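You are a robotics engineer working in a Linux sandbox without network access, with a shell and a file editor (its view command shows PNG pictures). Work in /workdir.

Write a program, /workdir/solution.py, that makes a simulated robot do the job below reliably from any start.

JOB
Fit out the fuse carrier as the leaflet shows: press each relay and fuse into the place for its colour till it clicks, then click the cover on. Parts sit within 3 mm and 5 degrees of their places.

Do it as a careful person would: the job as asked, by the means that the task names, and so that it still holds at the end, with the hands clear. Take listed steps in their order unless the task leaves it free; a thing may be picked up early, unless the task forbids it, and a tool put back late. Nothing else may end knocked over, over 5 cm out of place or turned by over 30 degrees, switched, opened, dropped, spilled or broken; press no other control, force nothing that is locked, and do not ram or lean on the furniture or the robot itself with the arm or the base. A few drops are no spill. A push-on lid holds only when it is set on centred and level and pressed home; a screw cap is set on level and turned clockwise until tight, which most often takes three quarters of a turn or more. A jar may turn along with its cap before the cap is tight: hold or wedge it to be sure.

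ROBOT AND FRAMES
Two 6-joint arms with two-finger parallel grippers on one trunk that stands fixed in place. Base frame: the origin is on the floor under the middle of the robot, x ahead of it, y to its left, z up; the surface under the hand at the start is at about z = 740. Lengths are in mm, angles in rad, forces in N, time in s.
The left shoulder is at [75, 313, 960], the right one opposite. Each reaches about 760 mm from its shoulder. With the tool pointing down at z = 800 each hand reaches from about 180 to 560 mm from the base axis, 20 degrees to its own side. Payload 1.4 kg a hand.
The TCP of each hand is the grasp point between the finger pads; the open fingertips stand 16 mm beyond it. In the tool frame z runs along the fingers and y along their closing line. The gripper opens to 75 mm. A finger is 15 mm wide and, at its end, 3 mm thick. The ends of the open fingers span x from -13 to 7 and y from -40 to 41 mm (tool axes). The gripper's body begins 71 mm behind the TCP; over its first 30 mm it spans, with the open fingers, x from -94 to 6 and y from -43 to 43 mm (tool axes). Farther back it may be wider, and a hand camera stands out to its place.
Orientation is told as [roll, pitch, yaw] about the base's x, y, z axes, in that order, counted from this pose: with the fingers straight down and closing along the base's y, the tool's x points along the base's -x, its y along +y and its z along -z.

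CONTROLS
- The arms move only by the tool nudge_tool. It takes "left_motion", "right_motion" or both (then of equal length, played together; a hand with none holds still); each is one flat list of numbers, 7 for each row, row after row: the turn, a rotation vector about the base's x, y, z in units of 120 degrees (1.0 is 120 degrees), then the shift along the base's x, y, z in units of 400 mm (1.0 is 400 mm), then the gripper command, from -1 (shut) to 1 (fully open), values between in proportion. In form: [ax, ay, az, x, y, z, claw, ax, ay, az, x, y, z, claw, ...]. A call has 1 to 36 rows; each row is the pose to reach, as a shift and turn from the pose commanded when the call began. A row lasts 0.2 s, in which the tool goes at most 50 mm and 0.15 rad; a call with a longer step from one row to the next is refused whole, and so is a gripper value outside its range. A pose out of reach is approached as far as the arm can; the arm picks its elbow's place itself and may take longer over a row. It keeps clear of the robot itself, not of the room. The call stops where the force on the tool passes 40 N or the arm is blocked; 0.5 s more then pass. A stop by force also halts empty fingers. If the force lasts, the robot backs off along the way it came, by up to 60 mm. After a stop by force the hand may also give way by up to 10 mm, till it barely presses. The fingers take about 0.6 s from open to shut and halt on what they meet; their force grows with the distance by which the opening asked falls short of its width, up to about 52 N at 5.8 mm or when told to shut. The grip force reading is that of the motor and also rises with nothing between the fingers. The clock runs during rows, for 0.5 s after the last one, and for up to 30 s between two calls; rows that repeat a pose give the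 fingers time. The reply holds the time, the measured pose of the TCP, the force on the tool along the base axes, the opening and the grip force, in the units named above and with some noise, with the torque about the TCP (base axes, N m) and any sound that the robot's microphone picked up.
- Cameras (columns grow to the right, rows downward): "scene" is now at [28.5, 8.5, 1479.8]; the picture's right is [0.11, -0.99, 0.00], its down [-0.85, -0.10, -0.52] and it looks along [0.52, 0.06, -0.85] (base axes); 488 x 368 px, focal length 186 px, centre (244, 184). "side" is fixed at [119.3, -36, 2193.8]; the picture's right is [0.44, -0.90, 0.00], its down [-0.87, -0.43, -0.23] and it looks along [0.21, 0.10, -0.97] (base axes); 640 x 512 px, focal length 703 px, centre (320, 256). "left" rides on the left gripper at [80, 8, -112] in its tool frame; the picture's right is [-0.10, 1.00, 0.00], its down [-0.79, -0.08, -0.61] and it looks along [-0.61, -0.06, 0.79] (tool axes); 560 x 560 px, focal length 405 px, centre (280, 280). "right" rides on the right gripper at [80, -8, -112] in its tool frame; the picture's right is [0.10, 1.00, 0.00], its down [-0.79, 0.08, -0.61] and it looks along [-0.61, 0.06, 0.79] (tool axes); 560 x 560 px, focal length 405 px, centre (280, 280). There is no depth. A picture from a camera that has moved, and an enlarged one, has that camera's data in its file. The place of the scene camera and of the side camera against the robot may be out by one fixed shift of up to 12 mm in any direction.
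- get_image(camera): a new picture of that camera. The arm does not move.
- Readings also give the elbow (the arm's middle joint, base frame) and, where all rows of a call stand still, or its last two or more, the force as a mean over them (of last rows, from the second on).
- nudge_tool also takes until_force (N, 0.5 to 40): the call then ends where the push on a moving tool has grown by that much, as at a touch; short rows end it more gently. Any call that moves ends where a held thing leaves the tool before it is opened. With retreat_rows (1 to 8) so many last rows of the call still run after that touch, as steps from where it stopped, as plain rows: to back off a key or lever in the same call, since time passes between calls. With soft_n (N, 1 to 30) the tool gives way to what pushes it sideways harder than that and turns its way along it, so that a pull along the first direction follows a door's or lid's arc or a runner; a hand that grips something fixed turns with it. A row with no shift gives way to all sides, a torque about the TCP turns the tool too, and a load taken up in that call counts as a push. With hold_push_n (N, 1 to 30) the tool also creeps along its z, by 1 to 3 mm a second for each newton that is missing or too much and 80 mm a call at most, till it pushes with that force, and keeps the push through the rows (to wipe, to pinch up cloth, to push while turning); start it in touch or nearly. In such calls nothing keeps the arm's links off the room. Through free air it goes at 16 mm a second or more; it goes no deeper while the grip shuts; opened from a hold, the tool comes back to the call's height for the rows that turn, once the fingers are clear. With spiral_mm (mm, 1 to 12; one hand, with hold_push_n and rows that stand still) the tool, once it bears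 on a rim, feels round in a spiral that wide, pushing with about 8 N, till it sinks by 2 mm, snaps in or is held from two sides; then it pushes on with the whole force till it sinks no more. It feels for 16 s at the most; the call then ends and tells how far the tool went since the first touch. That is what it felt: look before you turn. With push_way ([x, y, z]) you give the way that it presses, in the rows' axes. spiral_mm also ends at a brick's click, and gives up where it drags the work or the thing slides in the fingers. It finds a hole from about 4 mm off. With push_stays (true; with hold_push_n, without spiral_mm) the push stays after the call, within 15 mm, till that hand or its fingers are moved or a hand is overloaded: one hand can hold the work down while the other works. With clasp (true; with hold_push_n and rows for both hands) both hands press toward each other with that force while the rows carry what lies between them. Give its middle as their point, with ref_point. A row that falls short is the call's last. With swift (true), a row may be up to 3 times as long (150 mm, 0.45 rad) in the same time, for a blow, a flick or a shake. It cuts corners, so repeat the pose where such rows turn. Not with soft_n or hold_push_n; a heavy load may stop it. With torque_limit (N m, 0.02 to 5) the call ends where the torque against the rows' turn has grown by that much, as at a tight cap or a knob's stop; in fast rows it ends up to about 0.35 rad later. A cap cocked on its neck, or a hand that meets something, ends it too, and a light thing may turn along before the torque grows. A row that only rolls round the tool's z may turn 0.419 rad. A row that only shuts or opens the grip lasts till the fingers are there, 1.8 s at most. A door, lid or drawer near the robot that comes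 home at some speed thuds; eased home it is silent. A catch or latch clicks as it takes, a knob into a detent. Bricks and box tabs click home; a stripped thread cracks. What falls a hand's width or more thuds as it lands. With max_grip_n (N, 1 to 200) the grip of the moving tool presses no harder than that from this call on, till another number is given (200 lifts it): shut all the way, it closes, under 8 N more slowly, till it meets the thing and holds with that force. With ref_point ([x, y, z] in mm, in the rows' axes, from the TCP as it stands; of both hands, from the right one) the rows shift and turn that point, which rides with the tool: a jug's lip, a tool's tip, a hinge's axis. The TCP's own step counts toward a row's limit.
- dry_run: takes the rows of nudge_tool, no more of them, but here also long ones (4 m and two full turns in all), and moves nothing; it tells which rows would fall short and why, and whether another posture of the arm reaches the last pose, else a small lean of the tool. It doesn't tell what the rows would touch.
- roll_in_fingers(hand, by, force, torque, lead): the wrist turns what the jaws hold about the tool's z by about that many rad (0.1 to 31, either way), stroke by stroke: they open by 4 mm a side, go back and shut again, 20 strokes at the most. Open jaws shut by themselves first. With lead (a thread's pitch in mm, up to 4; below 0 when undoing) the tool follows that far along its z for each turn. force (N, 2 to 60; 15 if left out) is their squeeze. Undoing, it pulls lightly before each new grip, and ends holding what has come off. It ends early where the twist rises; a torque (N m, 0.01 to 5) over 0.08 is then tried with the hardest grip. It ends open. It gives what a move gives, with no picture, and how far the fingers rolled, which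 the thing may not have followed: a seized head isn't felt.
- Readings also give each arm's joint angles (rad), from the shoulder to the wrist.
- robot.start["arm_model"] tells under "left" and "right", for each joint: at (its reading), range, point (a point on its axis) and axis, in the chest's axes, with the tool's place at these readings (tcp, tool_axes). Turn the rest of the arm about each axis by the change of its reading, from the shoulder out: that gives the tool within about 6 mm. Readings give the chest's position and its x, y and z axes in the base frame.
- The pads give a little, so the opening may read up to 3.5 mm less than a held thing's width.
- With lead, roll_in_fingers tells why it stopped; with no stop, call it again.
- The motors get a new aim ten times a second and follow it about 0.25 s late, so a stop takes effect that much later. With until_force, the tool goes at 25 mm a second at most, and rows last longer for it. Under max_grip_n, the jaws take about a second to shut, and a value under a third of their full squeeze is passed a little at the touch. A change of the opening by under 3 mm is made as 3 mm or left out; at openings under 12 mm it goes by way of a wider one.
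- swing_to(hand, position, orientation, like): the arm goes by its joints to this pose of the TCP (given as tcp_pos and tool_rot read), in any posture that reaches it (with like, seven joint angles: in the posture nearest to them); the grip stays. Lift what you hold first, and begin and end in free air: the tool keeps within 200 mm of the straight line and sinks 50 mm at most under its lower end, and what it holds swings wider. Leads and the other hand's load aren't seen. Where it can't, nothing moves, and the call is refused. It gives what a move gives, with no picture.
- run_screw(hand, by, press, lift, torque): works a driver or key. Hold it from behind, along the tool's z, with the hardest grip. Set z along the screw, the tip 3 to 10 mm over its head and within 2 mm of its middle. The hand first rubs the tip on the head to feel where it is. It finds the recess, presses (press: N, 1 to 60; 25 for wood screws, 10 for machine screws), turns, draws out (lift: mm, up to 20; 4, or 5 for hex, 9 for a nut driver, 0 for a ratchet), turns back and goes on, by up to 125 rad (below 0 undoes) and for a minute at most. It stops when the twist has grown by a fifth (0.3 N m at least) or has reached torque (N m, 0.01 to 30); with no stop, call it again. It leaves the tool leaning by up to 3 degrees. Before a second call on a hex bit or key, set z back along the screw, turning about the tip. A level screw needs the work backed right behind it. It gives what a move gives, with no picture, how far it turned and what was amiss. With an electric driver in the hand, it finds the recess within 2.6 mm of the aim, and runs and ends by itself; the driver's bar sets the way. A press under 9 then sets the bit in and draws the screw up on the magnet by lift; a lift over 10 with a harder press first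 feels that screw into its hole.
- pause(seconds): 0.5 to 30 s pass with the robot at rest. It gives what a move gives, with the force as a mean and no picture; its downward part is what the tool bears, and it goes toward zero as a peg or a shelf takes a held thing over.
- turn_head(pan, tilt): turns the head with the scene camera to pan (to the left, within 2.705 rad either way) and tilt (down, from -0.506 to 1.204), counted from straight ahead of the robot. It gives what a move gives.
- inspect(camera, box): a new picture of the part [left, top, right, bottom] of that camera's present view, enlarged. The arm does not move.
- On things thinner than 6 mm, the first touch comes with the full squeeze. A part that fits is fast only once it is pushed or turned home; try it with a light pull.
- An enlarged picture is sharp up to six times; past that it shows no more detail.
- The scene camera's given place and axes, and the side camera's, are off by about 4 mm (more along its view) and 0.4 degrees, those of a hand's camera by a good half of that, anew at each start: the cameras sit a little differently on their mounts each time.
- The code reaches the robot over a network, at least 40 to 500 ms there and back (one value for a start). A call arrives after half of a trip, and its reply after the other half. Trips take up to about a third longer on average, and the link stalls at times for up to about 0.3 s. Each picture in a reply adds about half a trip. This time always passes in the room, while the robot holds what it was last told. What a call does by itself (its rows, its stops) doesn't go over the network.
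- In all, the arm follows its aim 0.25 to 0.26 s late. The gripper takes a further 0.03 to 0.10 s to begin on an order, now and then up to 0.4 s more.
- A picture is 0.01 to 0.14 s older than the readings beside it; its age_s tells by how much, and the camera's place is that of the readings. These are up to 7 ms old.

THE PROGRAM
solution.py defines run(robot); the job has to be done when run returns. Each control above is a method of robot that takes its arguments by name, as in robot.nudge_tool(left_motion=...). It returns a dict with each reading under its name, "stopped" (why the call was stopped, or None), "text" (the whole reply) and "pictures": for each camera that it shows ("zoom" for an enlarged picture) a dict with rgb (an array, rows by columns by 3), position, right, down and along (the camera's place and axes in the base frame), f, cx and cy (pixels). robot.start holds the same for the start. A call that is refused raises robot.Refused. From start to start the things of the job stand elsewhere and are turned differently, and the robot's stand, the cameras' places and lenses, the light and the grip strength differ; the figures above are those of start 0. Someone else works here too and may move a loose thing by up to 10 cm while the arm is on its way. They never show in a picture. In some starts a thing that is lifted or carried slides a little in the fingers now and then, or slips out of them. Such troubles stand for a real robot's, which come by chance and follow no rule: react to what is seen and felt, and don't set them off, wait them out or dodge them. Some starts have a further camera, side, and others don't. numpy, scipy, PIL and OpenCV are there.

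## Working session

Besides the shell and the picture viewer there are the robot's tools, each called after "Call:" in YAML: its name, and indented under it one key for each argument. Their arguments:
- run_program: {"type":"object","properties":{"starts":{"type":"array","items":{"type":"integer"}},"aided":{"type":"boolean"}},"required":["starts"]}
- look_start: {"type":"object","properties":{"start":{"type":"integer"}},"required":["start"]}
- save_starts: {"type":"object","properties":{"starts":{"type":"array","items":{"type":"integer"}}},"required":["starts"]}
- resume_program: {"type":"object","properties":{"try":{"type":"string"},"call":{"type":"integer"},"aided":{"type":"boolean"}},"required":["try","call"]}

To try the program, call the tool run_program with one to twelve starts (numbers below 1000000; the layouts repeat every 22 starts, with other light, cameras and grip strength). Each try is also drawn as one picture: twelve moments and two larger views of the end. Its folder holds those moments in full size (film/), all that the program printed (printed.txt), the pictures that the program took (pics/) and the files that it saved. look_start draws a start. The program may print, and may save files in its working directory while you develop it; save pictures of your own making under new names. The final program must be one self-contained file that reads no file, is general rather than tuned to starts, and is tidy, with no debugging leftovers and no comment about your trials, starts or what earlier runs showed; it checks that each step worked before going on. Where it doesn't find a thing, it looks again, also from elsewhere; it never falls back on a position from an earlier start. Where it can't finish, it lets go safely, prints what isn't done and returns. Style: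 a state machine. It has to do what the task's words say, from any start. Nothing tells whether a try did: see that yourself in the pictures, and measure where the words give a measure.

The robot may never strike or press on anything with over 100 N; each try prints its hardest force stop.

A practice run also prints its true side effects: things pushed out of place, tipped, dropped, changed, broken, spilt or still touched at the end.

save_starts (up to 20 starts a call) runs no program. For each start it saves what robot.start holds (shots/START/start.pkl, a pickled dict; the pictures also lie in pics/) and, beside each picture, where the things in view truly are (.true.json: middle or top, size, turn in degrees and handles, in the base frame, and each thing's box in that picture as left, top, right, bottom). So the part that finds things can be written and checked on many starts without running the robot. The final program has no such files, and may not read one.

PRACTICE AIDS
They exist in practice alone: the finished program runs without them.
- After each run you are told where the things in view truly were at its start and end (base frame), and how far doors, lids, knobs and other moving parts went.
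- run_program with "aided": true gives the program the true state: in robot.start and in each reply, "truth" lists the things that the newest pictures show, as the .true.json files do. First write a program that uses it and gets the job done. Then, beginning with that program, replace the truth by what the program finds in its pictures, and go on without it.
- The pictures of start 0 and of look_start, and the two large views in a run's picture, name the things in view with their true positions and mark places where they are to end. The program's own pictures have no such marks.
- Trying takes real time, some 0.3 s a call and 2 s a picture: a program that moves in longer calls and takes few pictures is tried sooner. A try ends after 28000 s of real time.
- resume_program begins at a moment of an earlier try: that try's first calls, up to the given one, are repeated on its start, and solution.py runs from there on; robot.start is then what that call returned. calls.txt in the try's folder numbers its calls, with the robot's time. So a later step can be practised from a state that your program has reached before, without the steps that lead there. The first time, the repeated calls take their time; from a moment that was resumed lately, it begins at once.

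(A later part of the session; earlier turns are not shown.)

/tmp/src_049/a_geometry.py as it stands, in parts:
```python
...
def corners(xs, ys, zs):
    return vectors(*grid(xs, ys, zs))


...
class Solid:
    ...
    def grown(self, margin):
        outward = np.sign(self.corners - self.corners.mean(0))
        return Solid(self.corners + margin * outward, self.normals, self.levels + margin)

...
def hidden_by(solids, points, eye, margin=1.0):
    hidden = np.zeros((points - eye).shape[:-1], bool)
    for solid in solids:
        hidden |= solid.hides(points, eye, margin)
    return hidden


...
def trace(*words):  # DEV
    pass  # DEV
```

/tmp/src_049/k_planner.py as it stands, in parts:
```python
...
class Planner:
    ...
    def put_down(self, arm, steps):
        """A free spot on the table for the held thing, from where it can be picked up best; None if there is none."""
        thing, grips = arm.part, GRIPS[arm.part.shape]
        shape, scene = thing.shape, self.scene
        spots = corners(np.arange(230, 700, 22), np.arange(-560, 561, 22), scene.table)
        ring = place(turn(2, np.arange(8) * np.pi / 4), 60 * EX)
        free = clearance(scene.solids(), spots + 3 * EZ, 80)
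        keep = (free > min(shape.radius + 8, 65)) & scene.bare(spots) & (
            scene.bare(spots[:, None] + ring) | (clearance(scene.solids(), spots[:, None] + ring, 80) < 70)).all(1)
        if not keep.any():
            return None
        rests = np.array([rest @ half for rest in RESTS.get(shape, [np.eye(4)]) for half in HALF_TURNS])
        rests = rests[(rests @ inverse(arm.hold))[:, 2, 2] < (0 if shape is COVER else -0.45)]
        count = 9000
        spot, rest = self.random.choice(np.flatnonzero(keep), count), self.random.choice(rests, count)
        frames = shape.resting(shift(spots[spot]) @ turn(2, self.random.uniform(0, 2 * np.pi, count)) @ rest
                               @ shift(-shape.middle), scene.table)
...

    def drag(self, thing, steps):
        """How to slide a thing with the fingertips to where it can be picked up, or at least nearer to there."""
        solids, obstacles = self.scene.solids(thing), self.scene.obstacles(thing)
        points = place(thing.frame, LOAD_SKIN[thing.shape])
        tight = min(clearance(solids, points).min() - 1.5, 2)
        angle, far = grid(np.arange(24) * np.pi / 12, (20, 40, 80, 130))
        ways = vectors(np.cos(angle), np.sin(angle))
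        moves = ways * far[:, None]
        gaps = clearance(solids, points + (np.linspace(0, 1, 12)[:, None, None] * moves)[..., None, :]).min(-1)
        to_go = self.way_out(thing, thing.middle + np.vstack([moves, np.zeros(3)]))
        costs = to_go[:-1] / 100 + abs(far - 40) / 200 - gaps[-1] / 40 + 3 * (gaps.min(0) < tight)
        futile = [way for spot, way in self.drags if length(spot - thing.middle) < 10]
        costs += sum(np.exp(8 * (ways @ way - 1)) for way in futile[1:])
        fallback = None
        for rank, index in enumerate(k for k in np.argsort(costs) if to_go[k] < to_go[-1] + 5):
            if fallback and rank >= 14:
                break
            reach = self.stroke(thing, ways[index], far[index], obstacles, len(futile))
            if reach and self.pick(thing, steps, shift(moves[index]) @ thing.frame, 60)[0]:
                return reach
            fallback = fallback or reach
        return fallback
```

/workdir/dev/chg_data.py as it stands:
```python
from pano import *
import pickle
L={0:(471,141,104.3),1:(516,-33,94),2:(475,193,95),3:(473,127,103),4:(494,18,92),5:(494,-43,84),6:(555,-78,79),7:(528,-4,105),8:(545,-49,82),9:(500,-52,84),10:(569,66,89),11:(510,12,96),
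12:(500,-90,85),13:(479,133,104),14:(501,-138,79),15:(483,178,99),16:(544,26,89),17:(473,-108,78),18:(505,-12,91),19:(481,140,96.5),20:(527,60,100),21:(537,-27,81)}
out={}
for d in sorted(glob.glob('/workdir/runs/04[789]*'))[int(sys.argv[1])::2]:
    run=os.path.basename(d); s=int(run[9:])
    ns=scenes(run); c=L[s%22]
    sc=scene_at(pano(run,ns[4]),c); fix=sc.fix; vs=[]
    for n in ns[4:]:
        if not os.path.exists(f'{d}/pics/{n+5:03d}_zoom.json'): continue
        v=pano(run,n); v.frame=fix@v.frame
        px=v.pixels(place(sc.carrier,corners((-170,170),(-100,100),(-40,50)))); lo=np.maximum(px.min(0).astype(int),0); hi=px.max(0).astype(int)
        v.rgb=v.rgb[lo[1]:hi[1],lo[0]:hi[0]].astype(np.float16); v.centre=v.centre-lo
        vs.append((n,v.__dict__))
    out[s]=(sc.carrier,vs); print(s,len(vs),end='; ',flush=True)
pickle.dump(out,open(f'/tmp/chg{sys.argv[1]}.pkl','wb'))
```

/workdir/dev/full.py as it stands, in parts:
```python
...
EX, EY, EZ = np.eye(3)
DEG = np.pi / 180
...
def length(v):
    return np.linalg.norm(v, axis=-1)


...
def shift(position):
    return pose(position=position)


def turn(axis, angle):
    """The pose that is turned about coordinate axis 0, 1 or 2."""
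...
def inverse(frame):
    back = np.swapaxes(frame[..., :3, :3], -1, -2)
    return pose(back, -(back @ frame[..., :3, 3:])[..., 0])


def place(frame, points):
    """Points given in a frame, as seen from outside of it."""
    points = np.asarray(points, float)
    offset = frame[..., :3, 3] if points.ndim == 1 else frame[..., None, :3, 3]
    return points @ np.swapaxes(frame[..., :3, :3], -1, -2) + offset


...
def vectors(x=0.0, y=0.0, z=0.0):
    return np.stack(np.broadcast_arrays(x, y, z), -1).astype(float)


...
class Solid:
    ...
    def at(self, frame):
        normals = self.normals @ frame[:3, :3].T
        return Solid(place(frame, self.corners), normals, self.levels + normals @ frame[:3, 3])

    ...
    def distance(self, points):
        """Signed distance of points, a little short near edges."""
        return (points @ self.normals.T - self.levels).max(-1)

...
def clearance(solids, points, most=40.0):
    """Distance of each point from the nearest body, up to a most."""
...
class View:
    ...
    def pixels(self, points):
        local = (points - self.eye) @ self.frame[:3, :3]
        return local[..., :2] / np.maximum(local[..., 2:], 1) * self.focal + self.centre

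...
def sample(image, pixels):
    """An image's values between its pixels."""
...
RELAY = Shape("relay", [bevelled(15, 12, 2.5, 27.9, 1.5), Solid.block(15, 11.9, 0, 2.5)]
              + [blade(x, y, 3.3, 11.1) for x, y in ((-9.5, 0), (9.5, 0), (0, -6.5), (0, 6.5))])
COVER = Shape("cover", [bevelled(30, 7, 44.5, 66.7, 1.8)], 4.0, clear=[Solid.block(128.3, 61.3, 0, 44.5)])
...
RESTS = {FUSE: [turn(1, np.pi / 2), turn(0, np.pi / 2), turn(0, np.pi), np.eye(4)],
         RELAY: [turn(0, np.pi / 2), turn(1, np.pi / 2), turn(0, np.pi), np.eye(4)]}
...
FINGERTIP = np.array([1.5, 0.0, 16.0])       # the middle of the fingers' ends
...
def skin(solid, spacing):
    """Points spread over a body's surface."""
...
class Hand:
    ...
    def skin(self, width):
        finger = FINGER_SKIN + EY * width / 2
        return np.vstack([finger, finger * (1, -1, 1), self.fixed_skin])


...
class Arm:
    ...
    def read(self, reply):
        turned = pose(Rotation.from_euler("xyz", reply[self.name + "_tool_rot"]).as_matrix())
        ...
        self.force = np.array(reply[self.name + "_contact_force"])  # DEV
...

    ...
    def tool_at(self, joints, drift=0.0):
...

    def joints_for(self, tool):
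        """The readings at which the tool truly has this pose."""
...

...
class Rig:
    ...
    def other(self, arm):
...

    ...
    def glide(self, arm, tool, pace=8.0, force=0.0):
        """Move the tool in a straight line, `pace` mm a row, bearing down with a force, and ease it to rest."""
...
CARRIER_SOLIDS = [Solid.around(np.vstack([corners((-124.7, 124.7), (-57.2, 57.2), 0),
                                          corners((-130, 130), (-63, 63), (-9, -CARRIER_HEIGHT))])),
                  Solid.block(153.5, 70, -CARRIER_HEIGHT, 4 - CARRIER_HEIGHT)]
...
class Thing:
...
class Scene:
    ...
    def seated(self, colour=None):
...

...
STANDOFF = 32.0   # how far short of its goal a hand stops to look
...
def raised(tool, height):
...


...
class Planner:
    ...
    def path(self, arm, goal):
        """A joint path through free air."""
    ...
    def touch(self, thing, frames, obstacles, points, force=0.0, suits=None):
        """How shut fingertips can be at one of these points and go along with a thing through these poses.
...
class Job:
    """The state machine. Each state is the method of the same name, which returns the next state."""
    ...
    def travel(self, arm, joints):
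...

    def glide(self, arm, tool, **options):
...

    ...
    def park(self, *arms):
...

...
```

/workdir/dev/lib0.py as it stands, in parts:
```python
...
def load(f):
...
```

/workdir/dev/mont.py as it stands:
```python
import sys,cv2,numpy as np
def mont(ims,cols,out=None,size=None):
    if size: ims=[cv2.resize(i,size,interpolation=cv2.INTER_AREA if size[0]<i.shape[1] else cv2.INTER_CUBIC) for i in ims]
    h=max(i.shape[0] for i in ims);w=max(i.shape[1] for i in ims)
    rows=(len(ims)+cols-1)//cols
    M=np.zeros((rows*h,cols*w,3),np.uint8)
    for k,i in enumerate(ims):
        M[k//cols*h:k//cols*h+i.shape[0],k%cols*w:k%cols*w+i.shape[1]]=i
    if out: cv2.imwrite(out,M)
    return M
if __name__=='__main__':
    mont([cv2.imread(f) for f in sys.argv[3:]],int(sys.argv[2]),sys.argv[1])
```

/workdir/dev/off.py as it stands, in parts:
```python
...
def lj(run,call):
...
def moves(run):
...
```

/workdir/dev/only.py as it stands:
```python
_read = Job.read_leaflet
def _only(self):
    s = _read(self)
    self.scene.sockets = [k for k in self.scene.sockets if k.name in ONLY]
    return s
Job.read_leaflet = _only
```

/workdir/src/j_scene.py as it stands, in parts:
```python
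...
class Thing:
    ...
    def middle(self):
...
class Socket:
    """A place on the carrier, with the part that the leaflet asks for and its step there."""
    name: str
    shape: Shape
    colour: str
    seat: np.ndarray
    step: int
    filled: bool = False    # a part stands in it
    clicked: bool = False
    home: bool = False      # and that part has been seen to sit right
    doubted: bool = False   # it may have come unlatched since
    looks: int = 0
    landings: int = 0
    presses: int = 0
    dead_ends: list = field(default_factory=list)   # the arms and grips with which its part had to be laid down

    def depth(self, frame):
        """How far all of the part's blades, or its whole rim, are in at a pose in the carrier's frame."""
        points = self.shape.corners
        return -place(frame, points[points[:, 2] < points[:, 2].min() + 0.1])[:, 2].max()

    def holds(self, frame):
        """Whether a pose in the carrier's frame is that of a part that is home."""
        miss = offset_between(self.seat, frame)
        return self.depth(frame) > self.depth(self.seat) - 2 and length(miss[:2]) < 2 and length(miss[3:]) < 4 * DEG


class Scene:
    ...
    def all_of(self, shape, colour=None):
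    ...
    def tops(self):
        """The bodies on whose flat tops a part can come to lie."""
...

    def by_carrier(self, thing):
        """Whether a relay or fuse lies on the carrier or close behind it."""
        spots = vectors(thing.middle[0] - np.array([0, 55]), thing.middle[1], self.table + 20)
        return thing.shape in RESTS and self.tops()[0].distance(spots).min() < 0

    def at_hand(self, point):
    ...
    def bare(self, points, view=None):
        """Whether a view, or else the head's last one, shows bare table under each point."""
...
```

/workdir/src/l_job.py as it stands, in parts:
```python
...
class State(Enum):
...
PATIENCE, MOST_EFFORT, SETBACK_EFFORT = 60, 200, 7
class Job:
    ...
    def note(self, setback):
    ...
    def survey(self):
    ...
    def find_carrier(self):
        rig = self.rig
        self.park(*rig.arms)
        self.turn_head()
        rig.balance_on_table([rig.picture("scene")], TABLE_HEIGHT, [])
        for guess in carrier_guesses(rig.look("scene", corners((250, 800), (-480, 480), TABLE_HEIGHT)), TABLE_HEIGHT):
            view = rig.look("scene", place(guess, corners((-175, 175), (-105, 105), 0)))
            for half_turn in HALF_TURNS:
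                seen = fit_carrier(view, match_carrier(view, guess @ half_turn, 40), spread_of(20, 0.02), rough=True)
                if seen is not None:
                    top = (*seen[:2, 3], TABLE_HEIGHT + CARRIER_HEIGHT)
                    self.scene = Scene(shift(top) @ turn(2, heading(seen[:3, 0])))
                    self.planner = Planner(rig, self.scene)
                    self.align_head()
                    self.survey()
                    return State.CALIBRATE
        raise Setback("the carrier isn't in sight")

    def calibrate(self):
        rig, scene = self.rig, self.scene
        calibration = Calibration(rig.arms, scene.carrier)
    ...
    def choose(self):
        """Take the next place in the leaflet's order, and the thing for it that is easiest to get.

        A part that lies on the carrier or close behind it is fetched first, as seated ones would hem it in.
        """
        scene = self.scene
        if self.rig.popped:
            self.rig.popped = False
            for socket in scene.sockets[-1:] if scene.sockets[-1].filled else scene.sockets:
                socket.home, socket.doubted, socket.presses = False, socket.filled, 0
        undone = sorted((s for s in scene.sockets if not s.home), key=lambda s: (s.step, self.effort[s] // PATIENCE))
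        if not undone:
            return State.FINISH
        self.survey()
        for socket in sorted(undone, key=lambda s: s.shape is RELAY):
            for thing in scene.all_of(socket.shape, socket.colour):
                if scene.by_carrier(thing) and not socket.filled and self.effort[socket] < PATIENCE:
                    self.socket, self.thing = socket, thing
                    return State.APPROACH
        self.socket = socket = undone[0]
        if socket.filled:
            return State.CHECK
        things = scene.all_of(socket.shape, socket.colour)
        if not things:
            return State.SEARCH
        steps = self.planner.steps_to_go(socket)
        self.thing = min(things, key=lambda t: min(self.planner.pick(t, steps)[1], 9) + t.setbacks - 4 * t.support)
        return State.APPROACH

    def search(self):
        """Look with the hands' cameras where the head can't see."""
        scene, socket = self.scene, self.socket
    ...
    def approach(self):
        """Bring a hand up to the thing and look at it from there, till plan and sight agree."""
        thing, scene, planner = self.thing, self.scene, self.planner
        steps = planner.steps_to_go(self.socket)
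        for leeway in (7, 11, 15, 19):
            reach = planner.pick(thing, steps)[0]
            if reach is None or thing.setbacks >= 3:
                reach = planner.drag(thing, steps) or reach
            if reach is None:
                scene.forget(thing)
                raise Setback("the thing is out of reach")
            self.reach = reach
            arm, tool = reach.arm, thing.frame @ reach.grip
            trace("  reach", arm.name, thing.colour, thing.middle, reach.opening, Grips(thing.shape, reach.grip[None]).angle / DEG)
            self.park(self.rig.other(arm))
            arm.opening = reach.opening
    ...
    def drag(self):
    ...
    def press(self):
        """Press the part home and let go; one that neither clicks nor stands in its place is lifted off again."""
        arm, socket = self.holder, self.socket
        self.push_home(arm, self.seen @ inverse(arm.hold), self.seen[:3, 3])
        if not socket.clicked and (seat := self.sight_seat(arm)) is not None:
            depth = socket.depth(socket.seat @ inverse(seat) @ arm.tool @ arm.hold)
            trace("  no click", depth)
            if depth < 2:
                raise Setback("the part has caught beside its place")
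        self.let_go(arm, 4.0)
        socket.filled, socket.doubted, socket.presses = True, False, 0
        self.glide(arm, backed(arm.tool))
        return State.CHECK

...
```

```bash
cd /workdir/dev && cat > drag_stats.py <<'E'
from off import *
import os
out=[]
for d in sorted(glob.glob('/workdir/runs/0[2-4]*')):
    run=os.path.basename(d); st=sorted(os.path.basename(f)[:-4] for f in glob.glob(d+'/states/*.pkl'))
    if not any('DRAG' in s for s in st) or not os.path.exists(d+'/moves.pkl'): continue
    mv=moves(run)
    for a,b in zip(st,st[1:]):
        if 'DRAG' not in a: continue
        try: J=lj(run,a)
        except Exception as e: continue
        arm=J.reach.arm; seated=J.scene.seated(); start=J.seen@J.reach.grip; move=(J.reach.frame-J.thing.frame)[:3,3]*(1,1,0)
        ms=[m for m in mv if int(a[:4])<m['call']<=int(b[:4])]
        sk=arm.hand.skin(0)
        cl=lambda T,S:clearance(S,place(T,sk)).min() if S else 99
        plan=cl(shift(np.outer(np.linspace(0,1,12),move))@start,seated)
        car=[s.at(J.scene.carrier) for s in CARRIER_SOLIDS]
        T=[arm.tool_at(m['q1']) for m in ms]; G=[arm.tool_at(m['goal']) if m['goal'] is not None else t for m,t in zip(ms,T)]
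        dev=[length(place(t,FINGERTIP)-place(g,FINGERTIP)) for t,g in zip(T,G)]
        out.append((run,a,J.thing.shape.name,J.reach.force,length(move),plan,dev,b))
        if plan<25 or max(dev)>22: print(run,a[:4],J.thing.shape.name,f'F{J.reach.force:.0f} far{length(move):.0f} lean{np.degrees(np.arccos(-start[2,2])):.0f} plan {plan:.0f} car {cl(shift(np.outer(np.linspace(0,1,12),move))@start,car):.0f} act',[int(cl(t,seated)) for t in T] if plan<25 else '','dev',[int(x) for x in dev],'F',[int(length(m['force'])) for m in ms],b[5:8])
print(len(out)); 
for sh in ('fuse','relay','cover'):
    x=[max(o[6]) for o in out if o[2]==sh]; print(sh,len(x),np.percentile(x,[50,75,90,100]) if x else '')
E
python drag_stats.py | cut -c1-200
```

```text
024_start5 0375 fuse F0 far25 lean32 plan 11 car 14 act [24, 22, 13, 24] dev [1, 2, 3, 3] F [1, 1, 2, 1] CHO
024_start6 0545 fuse F0 far48 lean49 plan 23 car 23 act [24, 23, 40, 40] dev [1, 1, 9, 4] F [2, 3, 1, 1] CHO
024_start6 0585 fuse F0 far23 lean48 plan 22 car 22 act [25, 22, 35, 39] dev [2, 1, 9, 3] F [2, 2, 3, 0] CHO
024_start6 0605 fuse F0 far24 lean48 plan 20 car 22 act [24, 18, 36, 40] dev [3, 3, 8, 2] F [1, 1, 3, 2] CHO
024_start6 0625 fuse F0 far23 lean48 plan 21 car 22 act [26, 19, 36, 40] dev [3, 5, 9, 2] F [1, 1, 4, 1] CHO
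024_start6 0645 fuse F0 far23 lean48 plan 24 car 23 act [26, 24, 40, 40] dev [1, 7, 9, 2] F [2, 1, 1, 2] CHO
024_start6 0665 fuse F0 far23 lean48 plan 24 car 22 act [25, 25, 38, 40] dev [1, 2, 9, 3] F [1, 1, 3, 1] CHO
024_start6 0685 fuse F0 far23 lean45 plan 22 car 24 act [24, 24, 34, 40] dev [2, 5, 3, 1] F [0, 1, 2, 1] CHO
024_start6 1187 fuse F0 far22 lean44 plan 22 car 23 act [26, 20, 35, 40] dev [3, 6, 9, 4] F [0, 1, 3, 0] CHO
024_start6 1271 fuse F0 far26 lean44 plan 11 car 17 act [20, 13, 29, 40] dev [5, 6, 9, 2] F [3, 0, 2, 1] CHO
024_start6 1333 fuse F0 far21 lean44 plan 24 car 24 act [26, 23, 36, 40] dev [1, 3, 6, 4] F [3, 1, 3, 1] CHO
024_start6 1479 fuse F0 far21 lean44 plan 20 car 22 act [22, 19, 33, 40] dev [1, 1, 6, 3] F [2, 1, 2, 1] CHO
024_start6 1583 fuse F0 far20 lean44 plan 23 car 23 act [24, 21, 35, 40] dev [1, 2, 8, 3] F [4, 1, 4, 1] CHO
024_start6 1667 fuse F0 far20 lean44 plan 23 car 23 act [25, 21, 34, 40] dev [1, 3, 8, 2] F [2, 1, 4, 1] CHO
024_start6 1833 fuse F0 far24 lean45 plan 23 car 24 act [26, 22, 38, 40] dev [2, 2, 5, 4] F [3, 1, 3, 1] CHO
024_start6 1959 fuse F0 far21 lean44 plan 18 car 20 act [22, 19, 31, 40] dev [4, 8, 9, 2] F [2, 0, 2, 0] CHO
024_start6 2021 fuse F0 far21 lean44 plan 22 car 22 act [26, 21, 33, 40] dev [3, 4, 6, 1] F [1, 1, 2, 1] CHO
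024_start6 2167 fuse F0 far21 lean44 plan 20 car 21 act [24, 19, 31, 40] dev [3, 1, 9, 2] F [3, 1, 2, 0] CHO
025_start5 0340 fuse F3 far52 lean36 plan 9 car 15 act [24, 25, 8, 18] dev [1, 2, 5, 0] F [1, 2, 2, 1] CHO
025_start5 0659 fuse F3 far142 lean4 plan 16 car 12 act [23, 24, 21, 23, 16, 40, 40] dev [1, 1, 2, 1, 0, 4, 0] F [1, 1, 1, 1, 1, 1, 0] CHO
025_start5 0912 fuse F3 far89 lean24 plan 7 car 10 act [19, 19, 18, 19, 13, 20, 40] dev [2, 2, 3, 4, 3, 3, 3] F [2, 2, 1, 2, 2, 2, 1] CHO
025_start5 0935 fuse F3 far52 lean24 plan 7 car 19 act [19, 20, 19, 16, 7, 8, 38] dev [5, 5, 5, 5, 4, 4, 5] F [1, 3, 2, 2, 1, 2, 1] CHO
025_start6 1007 fuse F3 far91 lean32 plan 18 car 14 act [17, 17, 30, 40] dev [0, 1, 5, 1] F [2, 1, 2, 2] CHO
025_start6 1027 fuse F3 far139 lean23 plan 24 car 25 act [35, 25, 40, 40] dev [1, 3, 5, 1] F [3, 1, 2, 0] CHO
025_start9 0613 fuse F3 far52 lean28 plan 24 car 26 act [33, 33, 34, 24, 26, 40] dev [1, 1, 2, 2, 1, 1] F [1, 0, 1, 2, 1, 2] CHO
025_start9 0637 fuse F3 far145 lean28 plan 10 car 19 act [21, 9, 40, 40] dev [0, 1, 7, 2] F [1, 1, 3, 1] CHO
025_start9 0856 fuse F3 far50 lean41 plan 11 car 10 act [13, 12, 14, 12, 31] dev [2, 1, 1, 6, 2] F [1, 2, 2, 3, 1] CHO
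026_start1 0532 fuse F3 far141 lean28 plan 15 car 38 act [25, 25, 25, 25, 14, 40, 40] dev [0, 0, 2, 3, 1, 6, 1] F [1, 2, 1, 0, 3, 2, 0] CHO
026_start2 0302 relay F3 far142 lean36 plan 14 car 26 act [14, 14, 40, 40] dev [0, 1, 8, 0] F [2, 1, 4, 2] CHO
026_start2 0706 fuse F3 far32 lean28 plan 15 car 32 act [20, 15, 32, 40] dev [0, 1, 6, 1] F [2, 0, 1, 1] CHO
026_start2 0975 fuse F3 far92 lean0 plan 22 car 6 act [30, 26, 21, 40] dev [0, 0, 3, 1] F [1, 0, 1, 1] CHO
028_start11 0815 fuse F3 far93 lean20 plan 20 car 17 act [27, 20, 40, 40] dev [0, 2, 8, 1] F [3, 4, 3, 2] CHO
028_start11 0959 fuse F3 far140 lean25 plan 13 car 14 act [20, 17, 18, 11, 14, 40, 40] dev [4, 1, 2, 5, 3, 7, 1] F [1, 1, 1, 2, 2, 1, 2] CHO
028_start4 0751 fuse F3 far141 lean20 plan 19 car 23 act [20, 19, 40, 40] dev [0, 1, 5, 1] F [1, 3, 2, 1] CHO
028_start7 0892 fuse F3 far141 lean44 plan 17 car 15 act [18, 18, 21, 31] dev [0, 1, 7, 1] F [4, 0, 3, 1] CHO
029_start16 0724 fuse F3 far142 lean28 plan 10 car 10 act [13, 10, 17, 14, 9, 40, 40] dev [1, 3, 4, 2, 1, 18, 0] F [1, 1, 1, 1, 1, 1, 2] CHO
029_start16 0763 fuse F3 far142 lean28 plan 10 car 9 act [13, 9, 15, 7, 9, 40, 40] dev [1, 3, 3, 6, 0, 24, 2] F [2, 4, 1, 1, 2, 3, 0] CHO
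029_start16 0796 fuse F3 far138 lean28 plan 11 car 11 act [15, 13, 11, 40, 40] dev [1, 0, 1, 8, 2] F [2, 2, 2, 2, 1] CHO
029_start16 1042 fuse F3 far142 lean32 plan 17 car 14 act [12, 13, 11, 11, 19, 16, 40] dev [0, 1, 1, 1, 5, 8, 1] F [3, 0, 0, 1, 3, 3, 1] CHO
029_start16 1070 fuse F3 far137 lean28 plan 23 car 28 act [32, 34, 33, 30, 40, 40] dev [0, 1, 2, 2, 8, 1] F [4, 2, 2, 2, 3, 1] CHO
029_start17 0461 fuse F3 far139 lean23 plan 40 car 9 act  dev [2, 1, 1, 1, 25, 2] F [2, 2, 0, 3, 3, 1] CHO
029_start17 0494 fuse F3 far92 lean38 plan 11 car 9 act [20, 18, 11, 40, 40] dev [3, 0, 1, 32, 2] F [2, 0, 2, 12, 2] CHO
029_start17 0919 fuse F3 far142 lean24 plan 20 car 24 act [24, 27, 25, 24, 18, 31] dev [1, 4, 1, 1, 7, 2] F [2, 1, 0, 3, 2, 1] CHO
029_start17 0946 fuse F2 far93 lean41 plan 20 car 10 act [19, 18, 18, 16, 20, 31, 38] dev [2, 1, 2, 0, 1, 9, 1] F [0, 1, 0, 1, 2, 1, 2] CHO
029_start17 0971 fuse F3 far51 lean24 plan 14 car 40 act [25, 25, 12, 34, 40] dev [1, 1, 1, 6, 1] F [1, 1, 2, 3, 1] CHO
029_start18 0649 fuse F3 far143 lean1 plan 12 car 13 act [23, 11, 40, 40] dev [0, 0, 7, 1] F [0, 1, 3, 1] CHO
029_start18 0801 fuse F3 far52 lean8 plan 17 car 8 act [21, 21, 18, 40, 40] dev [1, 1, 2, 9, 1] F [0, 1, 2, 2, 0] CHO
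029_start18 0824 fuse F3 far52 lean5 plan 22 car 15 act [25, 23, 40, 40] dev [1, 1, 6, 1] F [1, 0, 3, 0] CHO
029_start20 0812 fuse F3 far89 lean22 plan 33 car 11 act  dev [0, 2, 43, 1] F [0, 1, 8, 2] CHO
030_start2 0272 relay F4 far144 lean24 plan 19 car 34 act [25, 21, 40, 40] dev [0, 2, 10, 7] F [1, 2, 4, 1] CHO
030_start2 0857 fuse F3 far91 lean1 plan 24 car 7 act [32, 27, 24, 40] dev [0, 0, 3, 0] F [0, 1, 1, 0] CHO
030_start25 0502 fuse F3 far51 lean21 plan 8 car 8 act [13, 7, 25, 39] dev [0, 0, 9, 6] F [2, 0, 3, 1] CHO
030_start27 0425 fuse F3 far141 lean33 plan 14 car 16 act [18, 19, 40, 40] dev [1, 1, 6, 1] F [2, 2, 2, 1] CHO
030_start27 0936 fuse F3 far144 lean33 plan -7 car 4 act [4, 2, 2, 27, 40] dev [2, 1, 1, 23, 3] F [2, 0, 1, 4, 1] CHO
030_start27 0965 fuse F3 far142 lean33 plan -8 car 3 act [2, 4, 2, 1, 22, 40] dev [1, 1, 1, 0, 26, 1] F [3, 1, 2, 2, 4, 0] CHO
030_start27 0995 fuse F3 far143 lean33 plan -8 car 3 act [5, 2, 2, 22, 40] dev [2, 1, 1, 28, 2] F [0, 0, 2, 6, 2] CHO
030_start27 1024 fuse F3 far144 lean33 plan -7 car 3 act [2, 2, 1, -2, 27] dev [1, 1, 1, 138, 2] F [0, 1, 2, 22, 1] CHO
030_start27 1050 fuse F3 far147 lean33 plan -8 car 4 act [5, 4, 4, -7, 21] dev [2, 1, 2, 141, 3] F [1, 2, 3, 22, 1] CHO
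030_start27 1079 fuse F3 far143 lean37 plan -7 car 3 act [5, 5, 3, 5, 5, -5, 18] dev [1, 2, 2, 1, 1, 141, 3] F [1, 0, 2, 1, 2, 23, 1] CHO
030_start27 1107 fuse F3 far142 lean33 plan -3 car 6 act [7, 6, 6, 3, 6, -2, 24] dev [1, 1, 1, 5, 1, 136, 1] F [0, 1, 2, 1, 3, 22, 1] CHO
030_start27 1135 fuse F3 far146 lean29 plan -3 car 6 act [8, 5, 40, 40] dev [0, 2, 9, 1] F [2, 2, 3, 3] CHO
030_start28 0704 fuse F3 far141 lean27 plan -2 car 9 act [0, 0, 1, -2, 26, 40] dev [1, 1, 0, 1, 8, 1] F [1, 2, 1, 3, 3, 1] CHO
030_start28 1004 fuse F2 far141 lean56 plan 2 car 8 act [9, 5, 10, 8, 11, 0, 19] dev [1, 4, 1, 2, 6, 5, 1] F [3, 3, 0, 0, 2, 2, 0] CHO
030_start28 1029 fuse F3 far139 lean28 plan 16 car 19 act [23, 22, 22, 23, 22, 22, 40] dev [1, 1, 1, 4, 1, 8, 3] F [2, 2, 1, 1, 2, 3, 0] CHO
030_start36 0750 fuse F3 far144 lean29 plan 8 car 11 act [17, 16, 10, 37, 40] dev [2, 1, 2, 17, 2] F [1, 1, 3, 3, 2] CHO
030_start36 0773 fuse F3 far145 lean16 plan 6 car 14 act [18, 10, 13, 36] dev [0, 1, 5, 2] F [2, 1, 3, 1] CHO
030_start36 0798 fuse F3 far135 lean16 plan 16 car 33 act [22, 19, 35, 40] dev [1, 2, 7, 1] F [1, 1, 2, 1] CHO
031_start27 0394 fuse F3 far141 lean32 plan 15 car 15 act [18, 20, 15, 17, 40, 40] dev [0, 2, 7, 6, 7, 2] F [2, 2, 2, 3, 3, 1] CHO
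031_start31 0685 fuse F3 far137 lean24 plan 19 car 32 act [27, 25, 26, 19, 40, 40, 40, 40] dev [2, 1, 1, 1, 7, 6, 5, 2] F [2, 3, 1, 2, 4, 2, 1, 1] CHO
031_start31 0941 fuse F3 far44 lean32 plan 10 car 14 act [14, 11, 12, 12, 20] dev [2, 1, 1, 7, 0] F [0, 1, 1, 4, 3] CHO
031_start5 0390 fuse F3 far140 lean32 plan 14 car 15 act [18, 20, 15, 16, 40, 40] dev [0, 1, 7, 6, 7, 1] F [3, 3, 2, 3, 2, 1] CHO
032_start27 0441 fuse F3 far141 lean29 plan 9 car 21 act [21, 16, 9, 8, 16, 35] dev [1, 2, 7, 7, 8, 1] F [1, 2, 3, 3, 2, 2] CHO
032_start33 0697 fuse F3 far92 lean12 plan 11 car 9 act [15, 18, 15, 12, 29, 40, 40] dev [2, 2, 0, 1, 7, 6, 1] F [4, 0, 2, 2, 2, 2, 1] CHO
032_start33 0837 fuse F3 far143 lean27 plan 24 car 27 act [33, 40, 39, 25, 40, 40, 40] dev [5, 2, 2, 6, 3, 4, 1] F [2, 0, 1, 3, 2, 2, 1] CHO
032_start33 0919 fuse F3 far141 lean28 plan 9 car 20 act [6, 5, 8, 13, 23, 23, 40] dev [2, 0, 1, 7, 7, 8, 2] F [2, 0, 2, 2, 1, 2, 1] CHO
032_start5 0431 fuse F3 far140 lean32 plan 14 car 15 act [17, 19, 15, 17, 40, 40] dev [0, 1, 5, 7, 7, 1] F [1, 2, 2, 2, 3, 2] CHO
032_start8 0129 fuse F3 far140 lean50 plan 99 car -3 act  dev [4, 3, 6, 8, 8, 13, 14, 23, 1] F [1, 1, 1, 3, 2, 2, 2, 5, 0] CHO
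032_start8 0192 fuse F3 far141 lean40 plan 99 car 4 act  dev [1, 1, 7, 17, 27, 3] F [2, 2, 1, 1, 4, 1] CHO
032_start8 0219 fuse F3 far140 lean41 plan 99 car 3 act  dev [3, 4, 0, 1, 1, 8, 17, 28, 2] F [2, 2, 2, 2, 2, 3, 1, 3, 1] CHO
032_start8 0249 fuse F3 far141 lean42 plan 99 car 3 act  dev [1, 1, 0, 8, 18, 25, 4] F [2, 1, 2, 3, 1, 3, 3] CHO
032_start8 0277 fuse F3 far141 lean41 plan 99 car 3 act  dev [1, 0, 7, 19, 26, 1] F [2, 3, 4, 2, 4, 1] CHO
032_start8 0360 fuse F3 far142 lean41 plan 99 car 4 act  dev [3, 0, 0, 7, 18, 27, 4] F [1, 1, 3, 4, 2, 5, 1] CHO
032_start8 1242 fuse F3 far50 lean32 plan 18 car 28 act [28, 17, 32, 40] dev [1, 1, 5, 2] F [2, 2, 1, 1] CHO
033_start23 0827 fuse F3 far142 lean1 plan 14 car 11 act [15, 12, 40, 40, 40, 40] dev [0, 1, 4, 6, 8, 1] F [1, 1, 3, 1, 3, 1] CHO
033_start23 1029 fuse F3 far143 lean2 plan 20 car 8 act [38, 29, 25, 20, 28, 40] dev [0, 0, 8, 3, 5, 0] F [0, 1, 2, 0, 1, 1] CHO
033_start24 0374 relay F4 far144 lean24 plan 19 car 34 act [25, 26, 24, 25, 21, 28, 40, 40, 40] dev [1, 1, 1, 1, 1, 9, 9, 12, 2] F [1, 1, 1, 1, 2, 5, 5, 5, 2] CHO
033_start24 0992 fuse F3 far91 lean0 plan 22 car 6 act [31, 31, 31, 26, 22, 20, 40] dev [3, 2, 1, 1, 3, 3, 1] F [0, 0, 1, 2, 1, 1, 1] CHO
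033_start24 1429 fuse F3 far141 lean11 plan 5 car 9 act [10, 5, 7, 27, 40, 40] dev [2, 0, 3, 8, 8, 0] F [2, 0, 2, 1, 1, 1] CHO
033_start24 1453 fuse F3 far141 lean1 plan 12 car 9 act [16, 18, 15, 17, 40, 40, 40] dev [3, 0, 1, 6, 5, 4, 0] F [1, 1, 0, 1, 1, 1, 0] CHO
033_start26 0876 fuse F3 far142 lean28 plan 13 car 21 act [9, 12, 16, 16, 24, 40] dev [0, 1, 6, 6, 7, 2] F [2, 2, 3, 2, 2, 2] CHO
034_start23 1214 fuse F3 far143 lean0 plan 12 car 7 act [28, 31, 31, 19, 15, 11, 28, 40] dev [3, 1, 1, 1, 8, 6, 7, 2] F [0, 1, 1, 2, 3, 3, 2, 0] CHO
035_start29 1002 fuse F3 far141 lean44 plan 18 car 16 act [19, 20, 16, 16, 21, 31] dev [1, 5, 8, 6, 7, 0] F [3, 0, 3, 2, 3, 2] CHO
035_start30 0432 relay F2 far142 lean56 plan 9 car 9 act [14, 13, 14, 40, 40, 40] dev [1, 1, 3, 2, 3, 1] F [3, 3, 1, 2, 1, 1] CHO
035_start30 1387 fuse F3 far143 lean28 plan 24 car 40 act [34, 24, 40, 40, 40, 40] dev [0, 1, 6, 7, 8, 1] F [1, 2, 3, 2, 2, 2] CHO
035_start32 1113 fuse F2 far142 lean55 plan 30 car 18 act  dev [1, 1, 1, 3, 4, 27, 24, 24, 0] F [2, 2, 1, 0, 2, 2, 2, 2, 1] CHO
035_start32 1143 fuse F2 far141 lean52 plan 15 car 18 act [25, 25, 0, 40, 40, 40] dev [0, 5, 27, 25, 22, 1] F [3, 2, 1, 1, 2, 1] CHO
035_start32 1170 fuse F2 far141 lean65 plan 10 car 8 act [17, 24, 11, 20, 40, 40] dev [0, 0, 3, 2, 3, 1] F [3, 5, 1, 2, 1, 1] CHO
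035_start35 0824 fuse F3 far142 lean0 plan 6 car 9 act [8, 8, 15, 40, 40, 40] dev [0, 0, 6, 5, 4, 1] F [1, 0, 2, 2, 1, 0] CHO
037_start104 0928 fuse F3 far141 lean32 plan 18 car 15 act [13, 13, 12, 20, 16, 18, 18, 40] dev [1, 0, 0, 5, 8, 8, 8, 2] F [1, 1, 2, 2, 2, 3, 2, 2] CHO
037_start104 0954 fuse F3 far139 lean28 plan 25 car 28 act [36, 36, 30, 23, 40, 40, 40] dev [1, 1, 1, 6, 7, 6, 1] F [2, 1, 2, 3, 2, 2, 3] CHO
043_start248 0541 fuse F2 far92 lean56 plan 4 car 9 act [9, 10, 5, 13, 11, 6, 4, 12] dev [1, 2, 3, 5, 4, 4, 5, 1] F [3, 0, 2, 2, 3, 2, 1, 2] CHO
043_start248 0567 fuse F3 far141 lean28 plan 12 car 19 act [18, 17, 16, 18, 20, 12, 16, 33, 40] dev [1, 1, 5, 3, 7, 7, 7, 6, 1] F [2, 1, 0, 1, 1, 3, 1, 3, 2] CHO
263
fuse 238 [  7.75   9.22  17.06 141.13]
relay 25 [ 7.97 11.2  13.76 21.65]
cover 0 
```

```bash
cd /workdir/dev && ls ../shots/6/pics; cat > behind.py <<'E'
from pano import *
exec([l for l in open('chg_data.py').read().split('out={}')][0].split('import pickle')[1])
for s in list(range(22)):
    T={}
    for f in glob.glob(f'/workdir/shots/{s}/pics/*.true.json'):
        j=json.load(open(f))
        for t in (j if isinstance(j,list) else j.get('things',[])):
            if t['name'] in('blade fuse','relay'): T[tuple(t.get('centre') or t['middle'])]=t['name']
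    c=L[s]; car=shift((*c[:2],780))@turn(2,(c[2]%180-180)*DEG); top=CARRIER_SOLIDS[0].at(car); o=[]
    for p,n in T.items():
        q=place(inverse(car),np.array(p,float)); back=np.arange(0,300); hit=np.flatnonzero(top.distance(vectors(p[0]-back,p[1],760))<0)
        if q[1]>40 and abs(q[0])<220: o.append(f"{n[-5:]} ({p[0]:.0f},{p[1]:.0f}) loc({q[0]:.0f},{q[1]-63:.0f}) b{hit[0] if len(hit) else '-'}")
    print(s,c,'; '.join(o))
E
python behind.py
```

```text
000_left.json
000_left.png
000_left.true.json
000_right.json
000_right.png
000_right.true.json
000_scene.json
000_scene.png
000_scene.true.json
000_side.json
000_side.png
000_side.true.json
0 (471, 141, 104.3)  fuse (545,375) loc(-208,67) b-;  fuse (594,163) loc(9,62) b64;  fuse (502,310) loc(-156,9) b-; relay (617,99) loc(77,68) b71
1 (516, -33, 94)  fuse (622,140) loc(-165,55) b-; relay (636,-53) loc(28,55) b56
2 (475, 193, 95)  fuse (569,384) loc(-182,47) b-;  fuse (589,296) loc(-93,60) b60; relay (598,161) loc(43,57) b57
3 (473, 127, 103)  fuse (550,166) loc(-21,21) b22;  fuse (559,278) loc(-128,55) b-
4 (494, 18, 92)  fuse (582,92) loc(-71,28) b28;  fuse (611,5) loc(17,53) b54
5 (494, -43, 84)  fuse (638,-63) loc(5,82) b83;  fuse (588,-31) loc(-22,29) b30; relay (618,-121) loc(65,68) b69
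6 (555, -78, 79)  fuse (706,-13) loc(-93,73) b75;  fuse (654,-158) loc(60,49) b51;  fuse (721,88) loc(-195,68) b-; relay (612,-221) loc(129,20) b-
7 (528, -4, 105)  fuse (677,-6) loc(40,80) b84;  fuse (574,191) loc(-176,32) b-; relay (644,-182) loc(202,3) b-
8 (545, -49, 82)  fuse (700,147) loc(-216,63) b-;  fuse (638,-15) loc(-47,24) b25
9 (500, -52, 84)  fuse (652,130) loc(-197,69) b-;  fuse (644,1) loc(-68,75) b76
10 (569, 66, 89) 
11 (510, 12, 96)  fuse (586,164) loc(-143,28) b-;  fuse (590,103) loc(-82,26) b27;  fuse (627,31) loc(-7,55) b56; relay (576,-152) loc(170,-15) b-
12 (500, -90, 85) relay (549,-269) loc(174,1) b-; relay (607,-263) loc(163,59) b-
13 (479, 133, 104)  fuse (588,303) loc(-139,84) b-;  fuse (581,246) loc(-85,63) b66;  fuse (505,358) loc(-212,17) b-; relay (589,174) loc(-13,54) b56
14 (501, -138, 79)  fuse (610,-202) loc(42,56) b58;  fuse (608,-24) loc(-132,20) b21; relay (670,-389) loc(214,151) b-
15 (483, 178, 99)  fuse (551,374) loc(-183,35) b-;  fuse (565,279) loc(-87,34) b35; relay (611,129) loc(68,56) b57
16 (544, 26, 89)  fuse (633,-43) loc(67,27) b28;  fuse (674,39) loc(-15,67) b67
17 (473, -108, 78)  fuse (546,32) loc(-152,-21) b107;  fuse (656,19) loc(-162,90) b156;  fuse (628,-45) loc(-94,76) b78; relay (541,-209) loc(85,25) b26
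18 (505, -12, 91)  fuse (616,203) loc(-213,52) b-;  fuse (637,58) loc(-68,70) b71
19 (481, 140, 96.5)  fuse (616,218) loc(-62,80) b81;  fuse (529,297) loc(-151,2) b-;  fuse (593,307) loc(-153,67) b-
20 (527, 60, 100)  fuse (572,214) loc(-144,8) b-;  fuse (632,157) loc(-77,57) b59;  fuse (576,282) loc(-210,24) b-; relay (651,25) loc(56,53) b54
21 (537, -27, 81) 
```

```bash
cd /workdir && python - <<'E'
import re
def sub(f,a,b):
    s=open(f).read(); assert s.count(a)==1,(f,a,s.count(a)); open(f,'w').write(s.replace(a,b))
J,K,L='src/j_scene.py','src/k_planner.py','src/l_job.py'
sub(J,'''    def by_carrier(self, thing):
        """Whether a relay or fuse lies on the carrier or close behind it."""
        spots = vectors(thing.middle[0] - np.array([0, 55]), thing.middle[1], self.table + 20)
        return thing.shape in RESTS and self.tops()[0].distance(spots).min() < 0
''','''    def by_carrier(self, points):
        """Whether each point lies on the carrier or close behind it."""
        spots = points[..., None, :] * (1, 1, 0) + corners((0, -50, -100), 0, self.table + 20)
        return self.tops()[0].distance(spots).min(-1) < 0

    def knocked(self):
        """The sockets whose parts, in the head's last view, no longer look as they first did when home."""
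        view, loose, changed = self.overview, [solid for thing in self.things for solid in thing.solids()], []
        for socket in self.sockets[:-1]:
            xs, ys = (np.arange(-half - 2, half + 2.1) for half in socket.shape.high[:2])
            top = place(self.carrier @ socket.seat, corners(xs, ys, socket.shape.high[2]))
            if socket.home and not hidden_by(loose, top, view.eye, 4).any():
                shades = np.log(sample(view.rgb, view.pixels(top)) + 25)
                if socket.shades is None:
                    socket.shades, socket.presses = shades, 0
                elif (shades - socket.shades).std() > 0.15:
                    changed.append(socket)
                trace("  shades", socket.name, (shades - socket.shades).std()) if (shades - socket.shades).std() > 0.11 else None
        return changed
''')
sub(J,'''    dead_ends: list = field''','''    shades: np.ndarray = None   # how its part's top looked once it was home
    dead_ends: list = field''')
sub(K,'''        keep = (free > min(shape.radius + 8, 65)) & scene.bare(spots) & (
''','''        keep = (free > min(shape.radius + 8, 65)) & ~scene.by_carrier(spots) & scene.bare(spots) & (
''')
sub(K,'''    def drag(self, thing, steps):
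        """How to slide a thing with the fingertips to where it can be picked up, or at least nearer to there."""
        solids, obstacles = self.scene.solids(thing), self.scene.obstacles(thing)
''','''    def drag(self, thing, steps, berth):
        """How to slide a thing to where it can be picked up, or nearer to there, giving seated parts a berth."""
        solids = self.scene.solids(thing)
        obstacles = [body.grown(berth) for body in self.scene.seated()] + self.scene.obstacles(thing)
''')
sub(L,'''planner.drag(thing, steps) or reach''','''planner.drag(thing, steps, 6) or planner.drag(thing, steps, 0) or reach''')
sub(L,'''        self.survey()
        for socket in sorted(undone, key=lambda s: s.shape is RELAY):
            for thing in scene.all_of(socket.shape, socket.colour):
                if scene.by_carrier(thing) and not socket.filled and self.effort[socket] < PATIENCE:
''','''        self.survey()
        knocked = [socket for socket in scene.knocked() if socket.presses < 2]
        for socket in sorted((s for s in undone if s.shape is not COVER), key=lambda s: s.shape is RELAY):
            for thing in scene.all_of(socket.shape, socket.colour):
                if scene.by_carrier(thing.middle) and not socket.filled and self.effort[socket] < PATIENCE:
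''')
sub(L,'''            return State.SEARCH
        steps =''','''            return State.SEARCH
        if socket.shape is COVER and knocked:
            self.socket = socket = knocked[0]
            self.note("the part has moved since it was seated")
            socket.home, socket.doubted = False, True
            return State.CHECK
        steps =''')
sub(L,'''socket.filled, socket.doubted, socket.presses = True, False, 0''','''socket.filled, socket.doubted, socket.presses, socket.shades = True, False, 0, None''')
sub(L,'''        A part that lies on the carrier or close behind it is fetched first, as seated ones would hem it in.
''','''        A part that lies on the carrier or close behind it is fetched first, as seated ones would hem it in.
        One that has been knocked in its place is pressed again before the cover goes on.
''')
E
grep -n "by_carrier" src/*.py; grep -n "def grown" -A6 src/a_geometry.py; grep -n "def hidden_by" -A10 src/a_geometry.py; cat build.py; cat dev/covonly.py
```

```text
src/j_scene.py:134:    def by_carrier(self, points):
src/k_planner.py:242:        keep = (free > min(shape.radius + 8, 65)) & ~scene.by_carrier(spots) & scene.bare(spots) & (
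src/l_job.py:359:                if scene.by_carrier(thing.middle) and not socket.filled and self.effort[socket] < PATIENCE:
135:    def grown(self, margin):
136-        outward = np.sign(self.corners - self.corners.mean(0))
137-        return Solid(self.corners + margin * outward, self.normals, self.levels + margin)
138-
139-    def distance(self, points):
140-        """Signed distance of points, a little short near edges."""
141-        return (points @ self.normals.T - self.levels).max(-1)
150:def hidden_by(solids, points, eye, margin=1.0):
151-    hidden = np.zeros((points - eye).shape[:-1], bool)
152-    for solid in solids:
153-        hidden |= solid.hides(points, eye, margin)
154-    return hidden
155-
156-
157-def clearance(solids, points, most=40.0):
158-    """Distance of each point from the nearest body, up to a most."""
159-    flat = points.reshape(-1, 3)
160-    out = np.full(len(flat), float(most))
"""build.py [exp.py] : concatenates src into solution.py (final if no argument) and dev/full.py"""
import glob,sys,re
src='\n\n'.join(open(f).read() for f in sorted(glob.glob('/workdir/src/*.py')))
open('/workdir/dev/full.py','w').write(src)
if len(sys.argv)>1 and sys.argv[1]=='lib': sys.exit()
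if len(sys.argv)>1:
    src+='\n\n'+open('/workdir/dev/harness.py').read().replace('SNAP',open('/workdir/dev/snap.py').read())+'\n\n'+''.join(open(f).read() for f in sys.argv[1:])
else:
    src=''.join(l for l in src.splitlines(True) if not l.rstrip().endswith('# DEV') and not l.lstrip().startswith('trace('))
    src=re.sub(r'\n{4,}','\n\n\n',src)
compile(src,'solution.py','exec')
open('/workdir/solution.py','w').write(src)
ONLY = ['cover']
MOST_EFFORT = 80
_pd = Planner.put_down; _n = [0]
def _once(self, arm, steps):
    _n[0] += 1
    return None if _n[0] == 1 else _pd(self, arm, steps)
Planner.put_down = _once
```

```bash
cd /workdir && cat > dev/knock.py <<'E'
ONLY = ['K1', 'K4', 'F3', 'F6', 'cover']
MOST_EFFORT = 150
_choose, _knocked = Job.choose, []
def _tell(self, what):
    out = []
    for s in self.scene.sockets[:-1]:
        p = (self.scene.carrier @ s.seat)[:3, 3]
        out += [f"{s.name} {t['centre']} y{t['yaw']} t{t.get('tilt')}" for t in _TRUTH[0] or [] if t['name'] in ('relay', 'blade fuse') and length(np.array(t['centre'][:2]) - p[:2]) < 14]
    trace('TRUE', what, *out); print(what, *out)
def _knocking(self):
    sc = self.scene
    if not _knocked and all(s.home for s in sc.sockets[:-1]):
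        _knocked.append(1); self.survey(); sc.knocked(); _tell(self, 'before')
        rng = np.random.default_rng(int(abs(sc.carrier[1, 3]) * 100))
        for s in sc.sockets[:-1]:
            frame = sc.carrier @ s.seat; thing = Thing(s.shape, s.colour, frame)
            for _ in range(6):
                a = rng.integers(8) * np.pi / 4; way = np.array([np.cos(a), np.sin(a), 0])
                edge = min(s.shape.high[:2] / np.maximum(abs(way[:2]), 1e-6))
                p = place(frame, -way * (edge + 11) + EZ * (s.shape.high[2] - 7)); way = frame[:3, :3] @ way
                reach = self.planner.touch(thing, [frame], sc.obstacles(s), p[None], 0.0, lambda t: (way @ t)[:, 0] > 0.3)
                if reach: break
            if not reach: continue
            try:
                arm, tool = reach.arm, frame @ reach.grip
                self.park(self.rig.other(arm)); arm.opening = 0.0
                self.travel(arm, arm.joints_for(raised(tool, STANDOFF))); self.glide(arm, tool)
                self.rig.glide(arm, shift(way * rng.uniform(30, 65)) @ tool, pace=5.0); trace('KNOCK', s.name, way, arm.force)
                self.rig.glide(arm, tool); self.rig.glide(arm, raised(tool, 40))
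            except Setback as e: trace('knock failed', e)
        self.survey(); _tell(self, f'knocked (pop {self.rig.popped}) {[s.name for s in sc.knocked()]}')
    r = _choose(self)
    if _knocked and r is State.APPROACH and self.socket.shape is COVER: _tell(self, 'after')
    return r
Job.choose = _knocking
E
python build.py dev/only.py dev/knock.py
```

```text
(no output)
```

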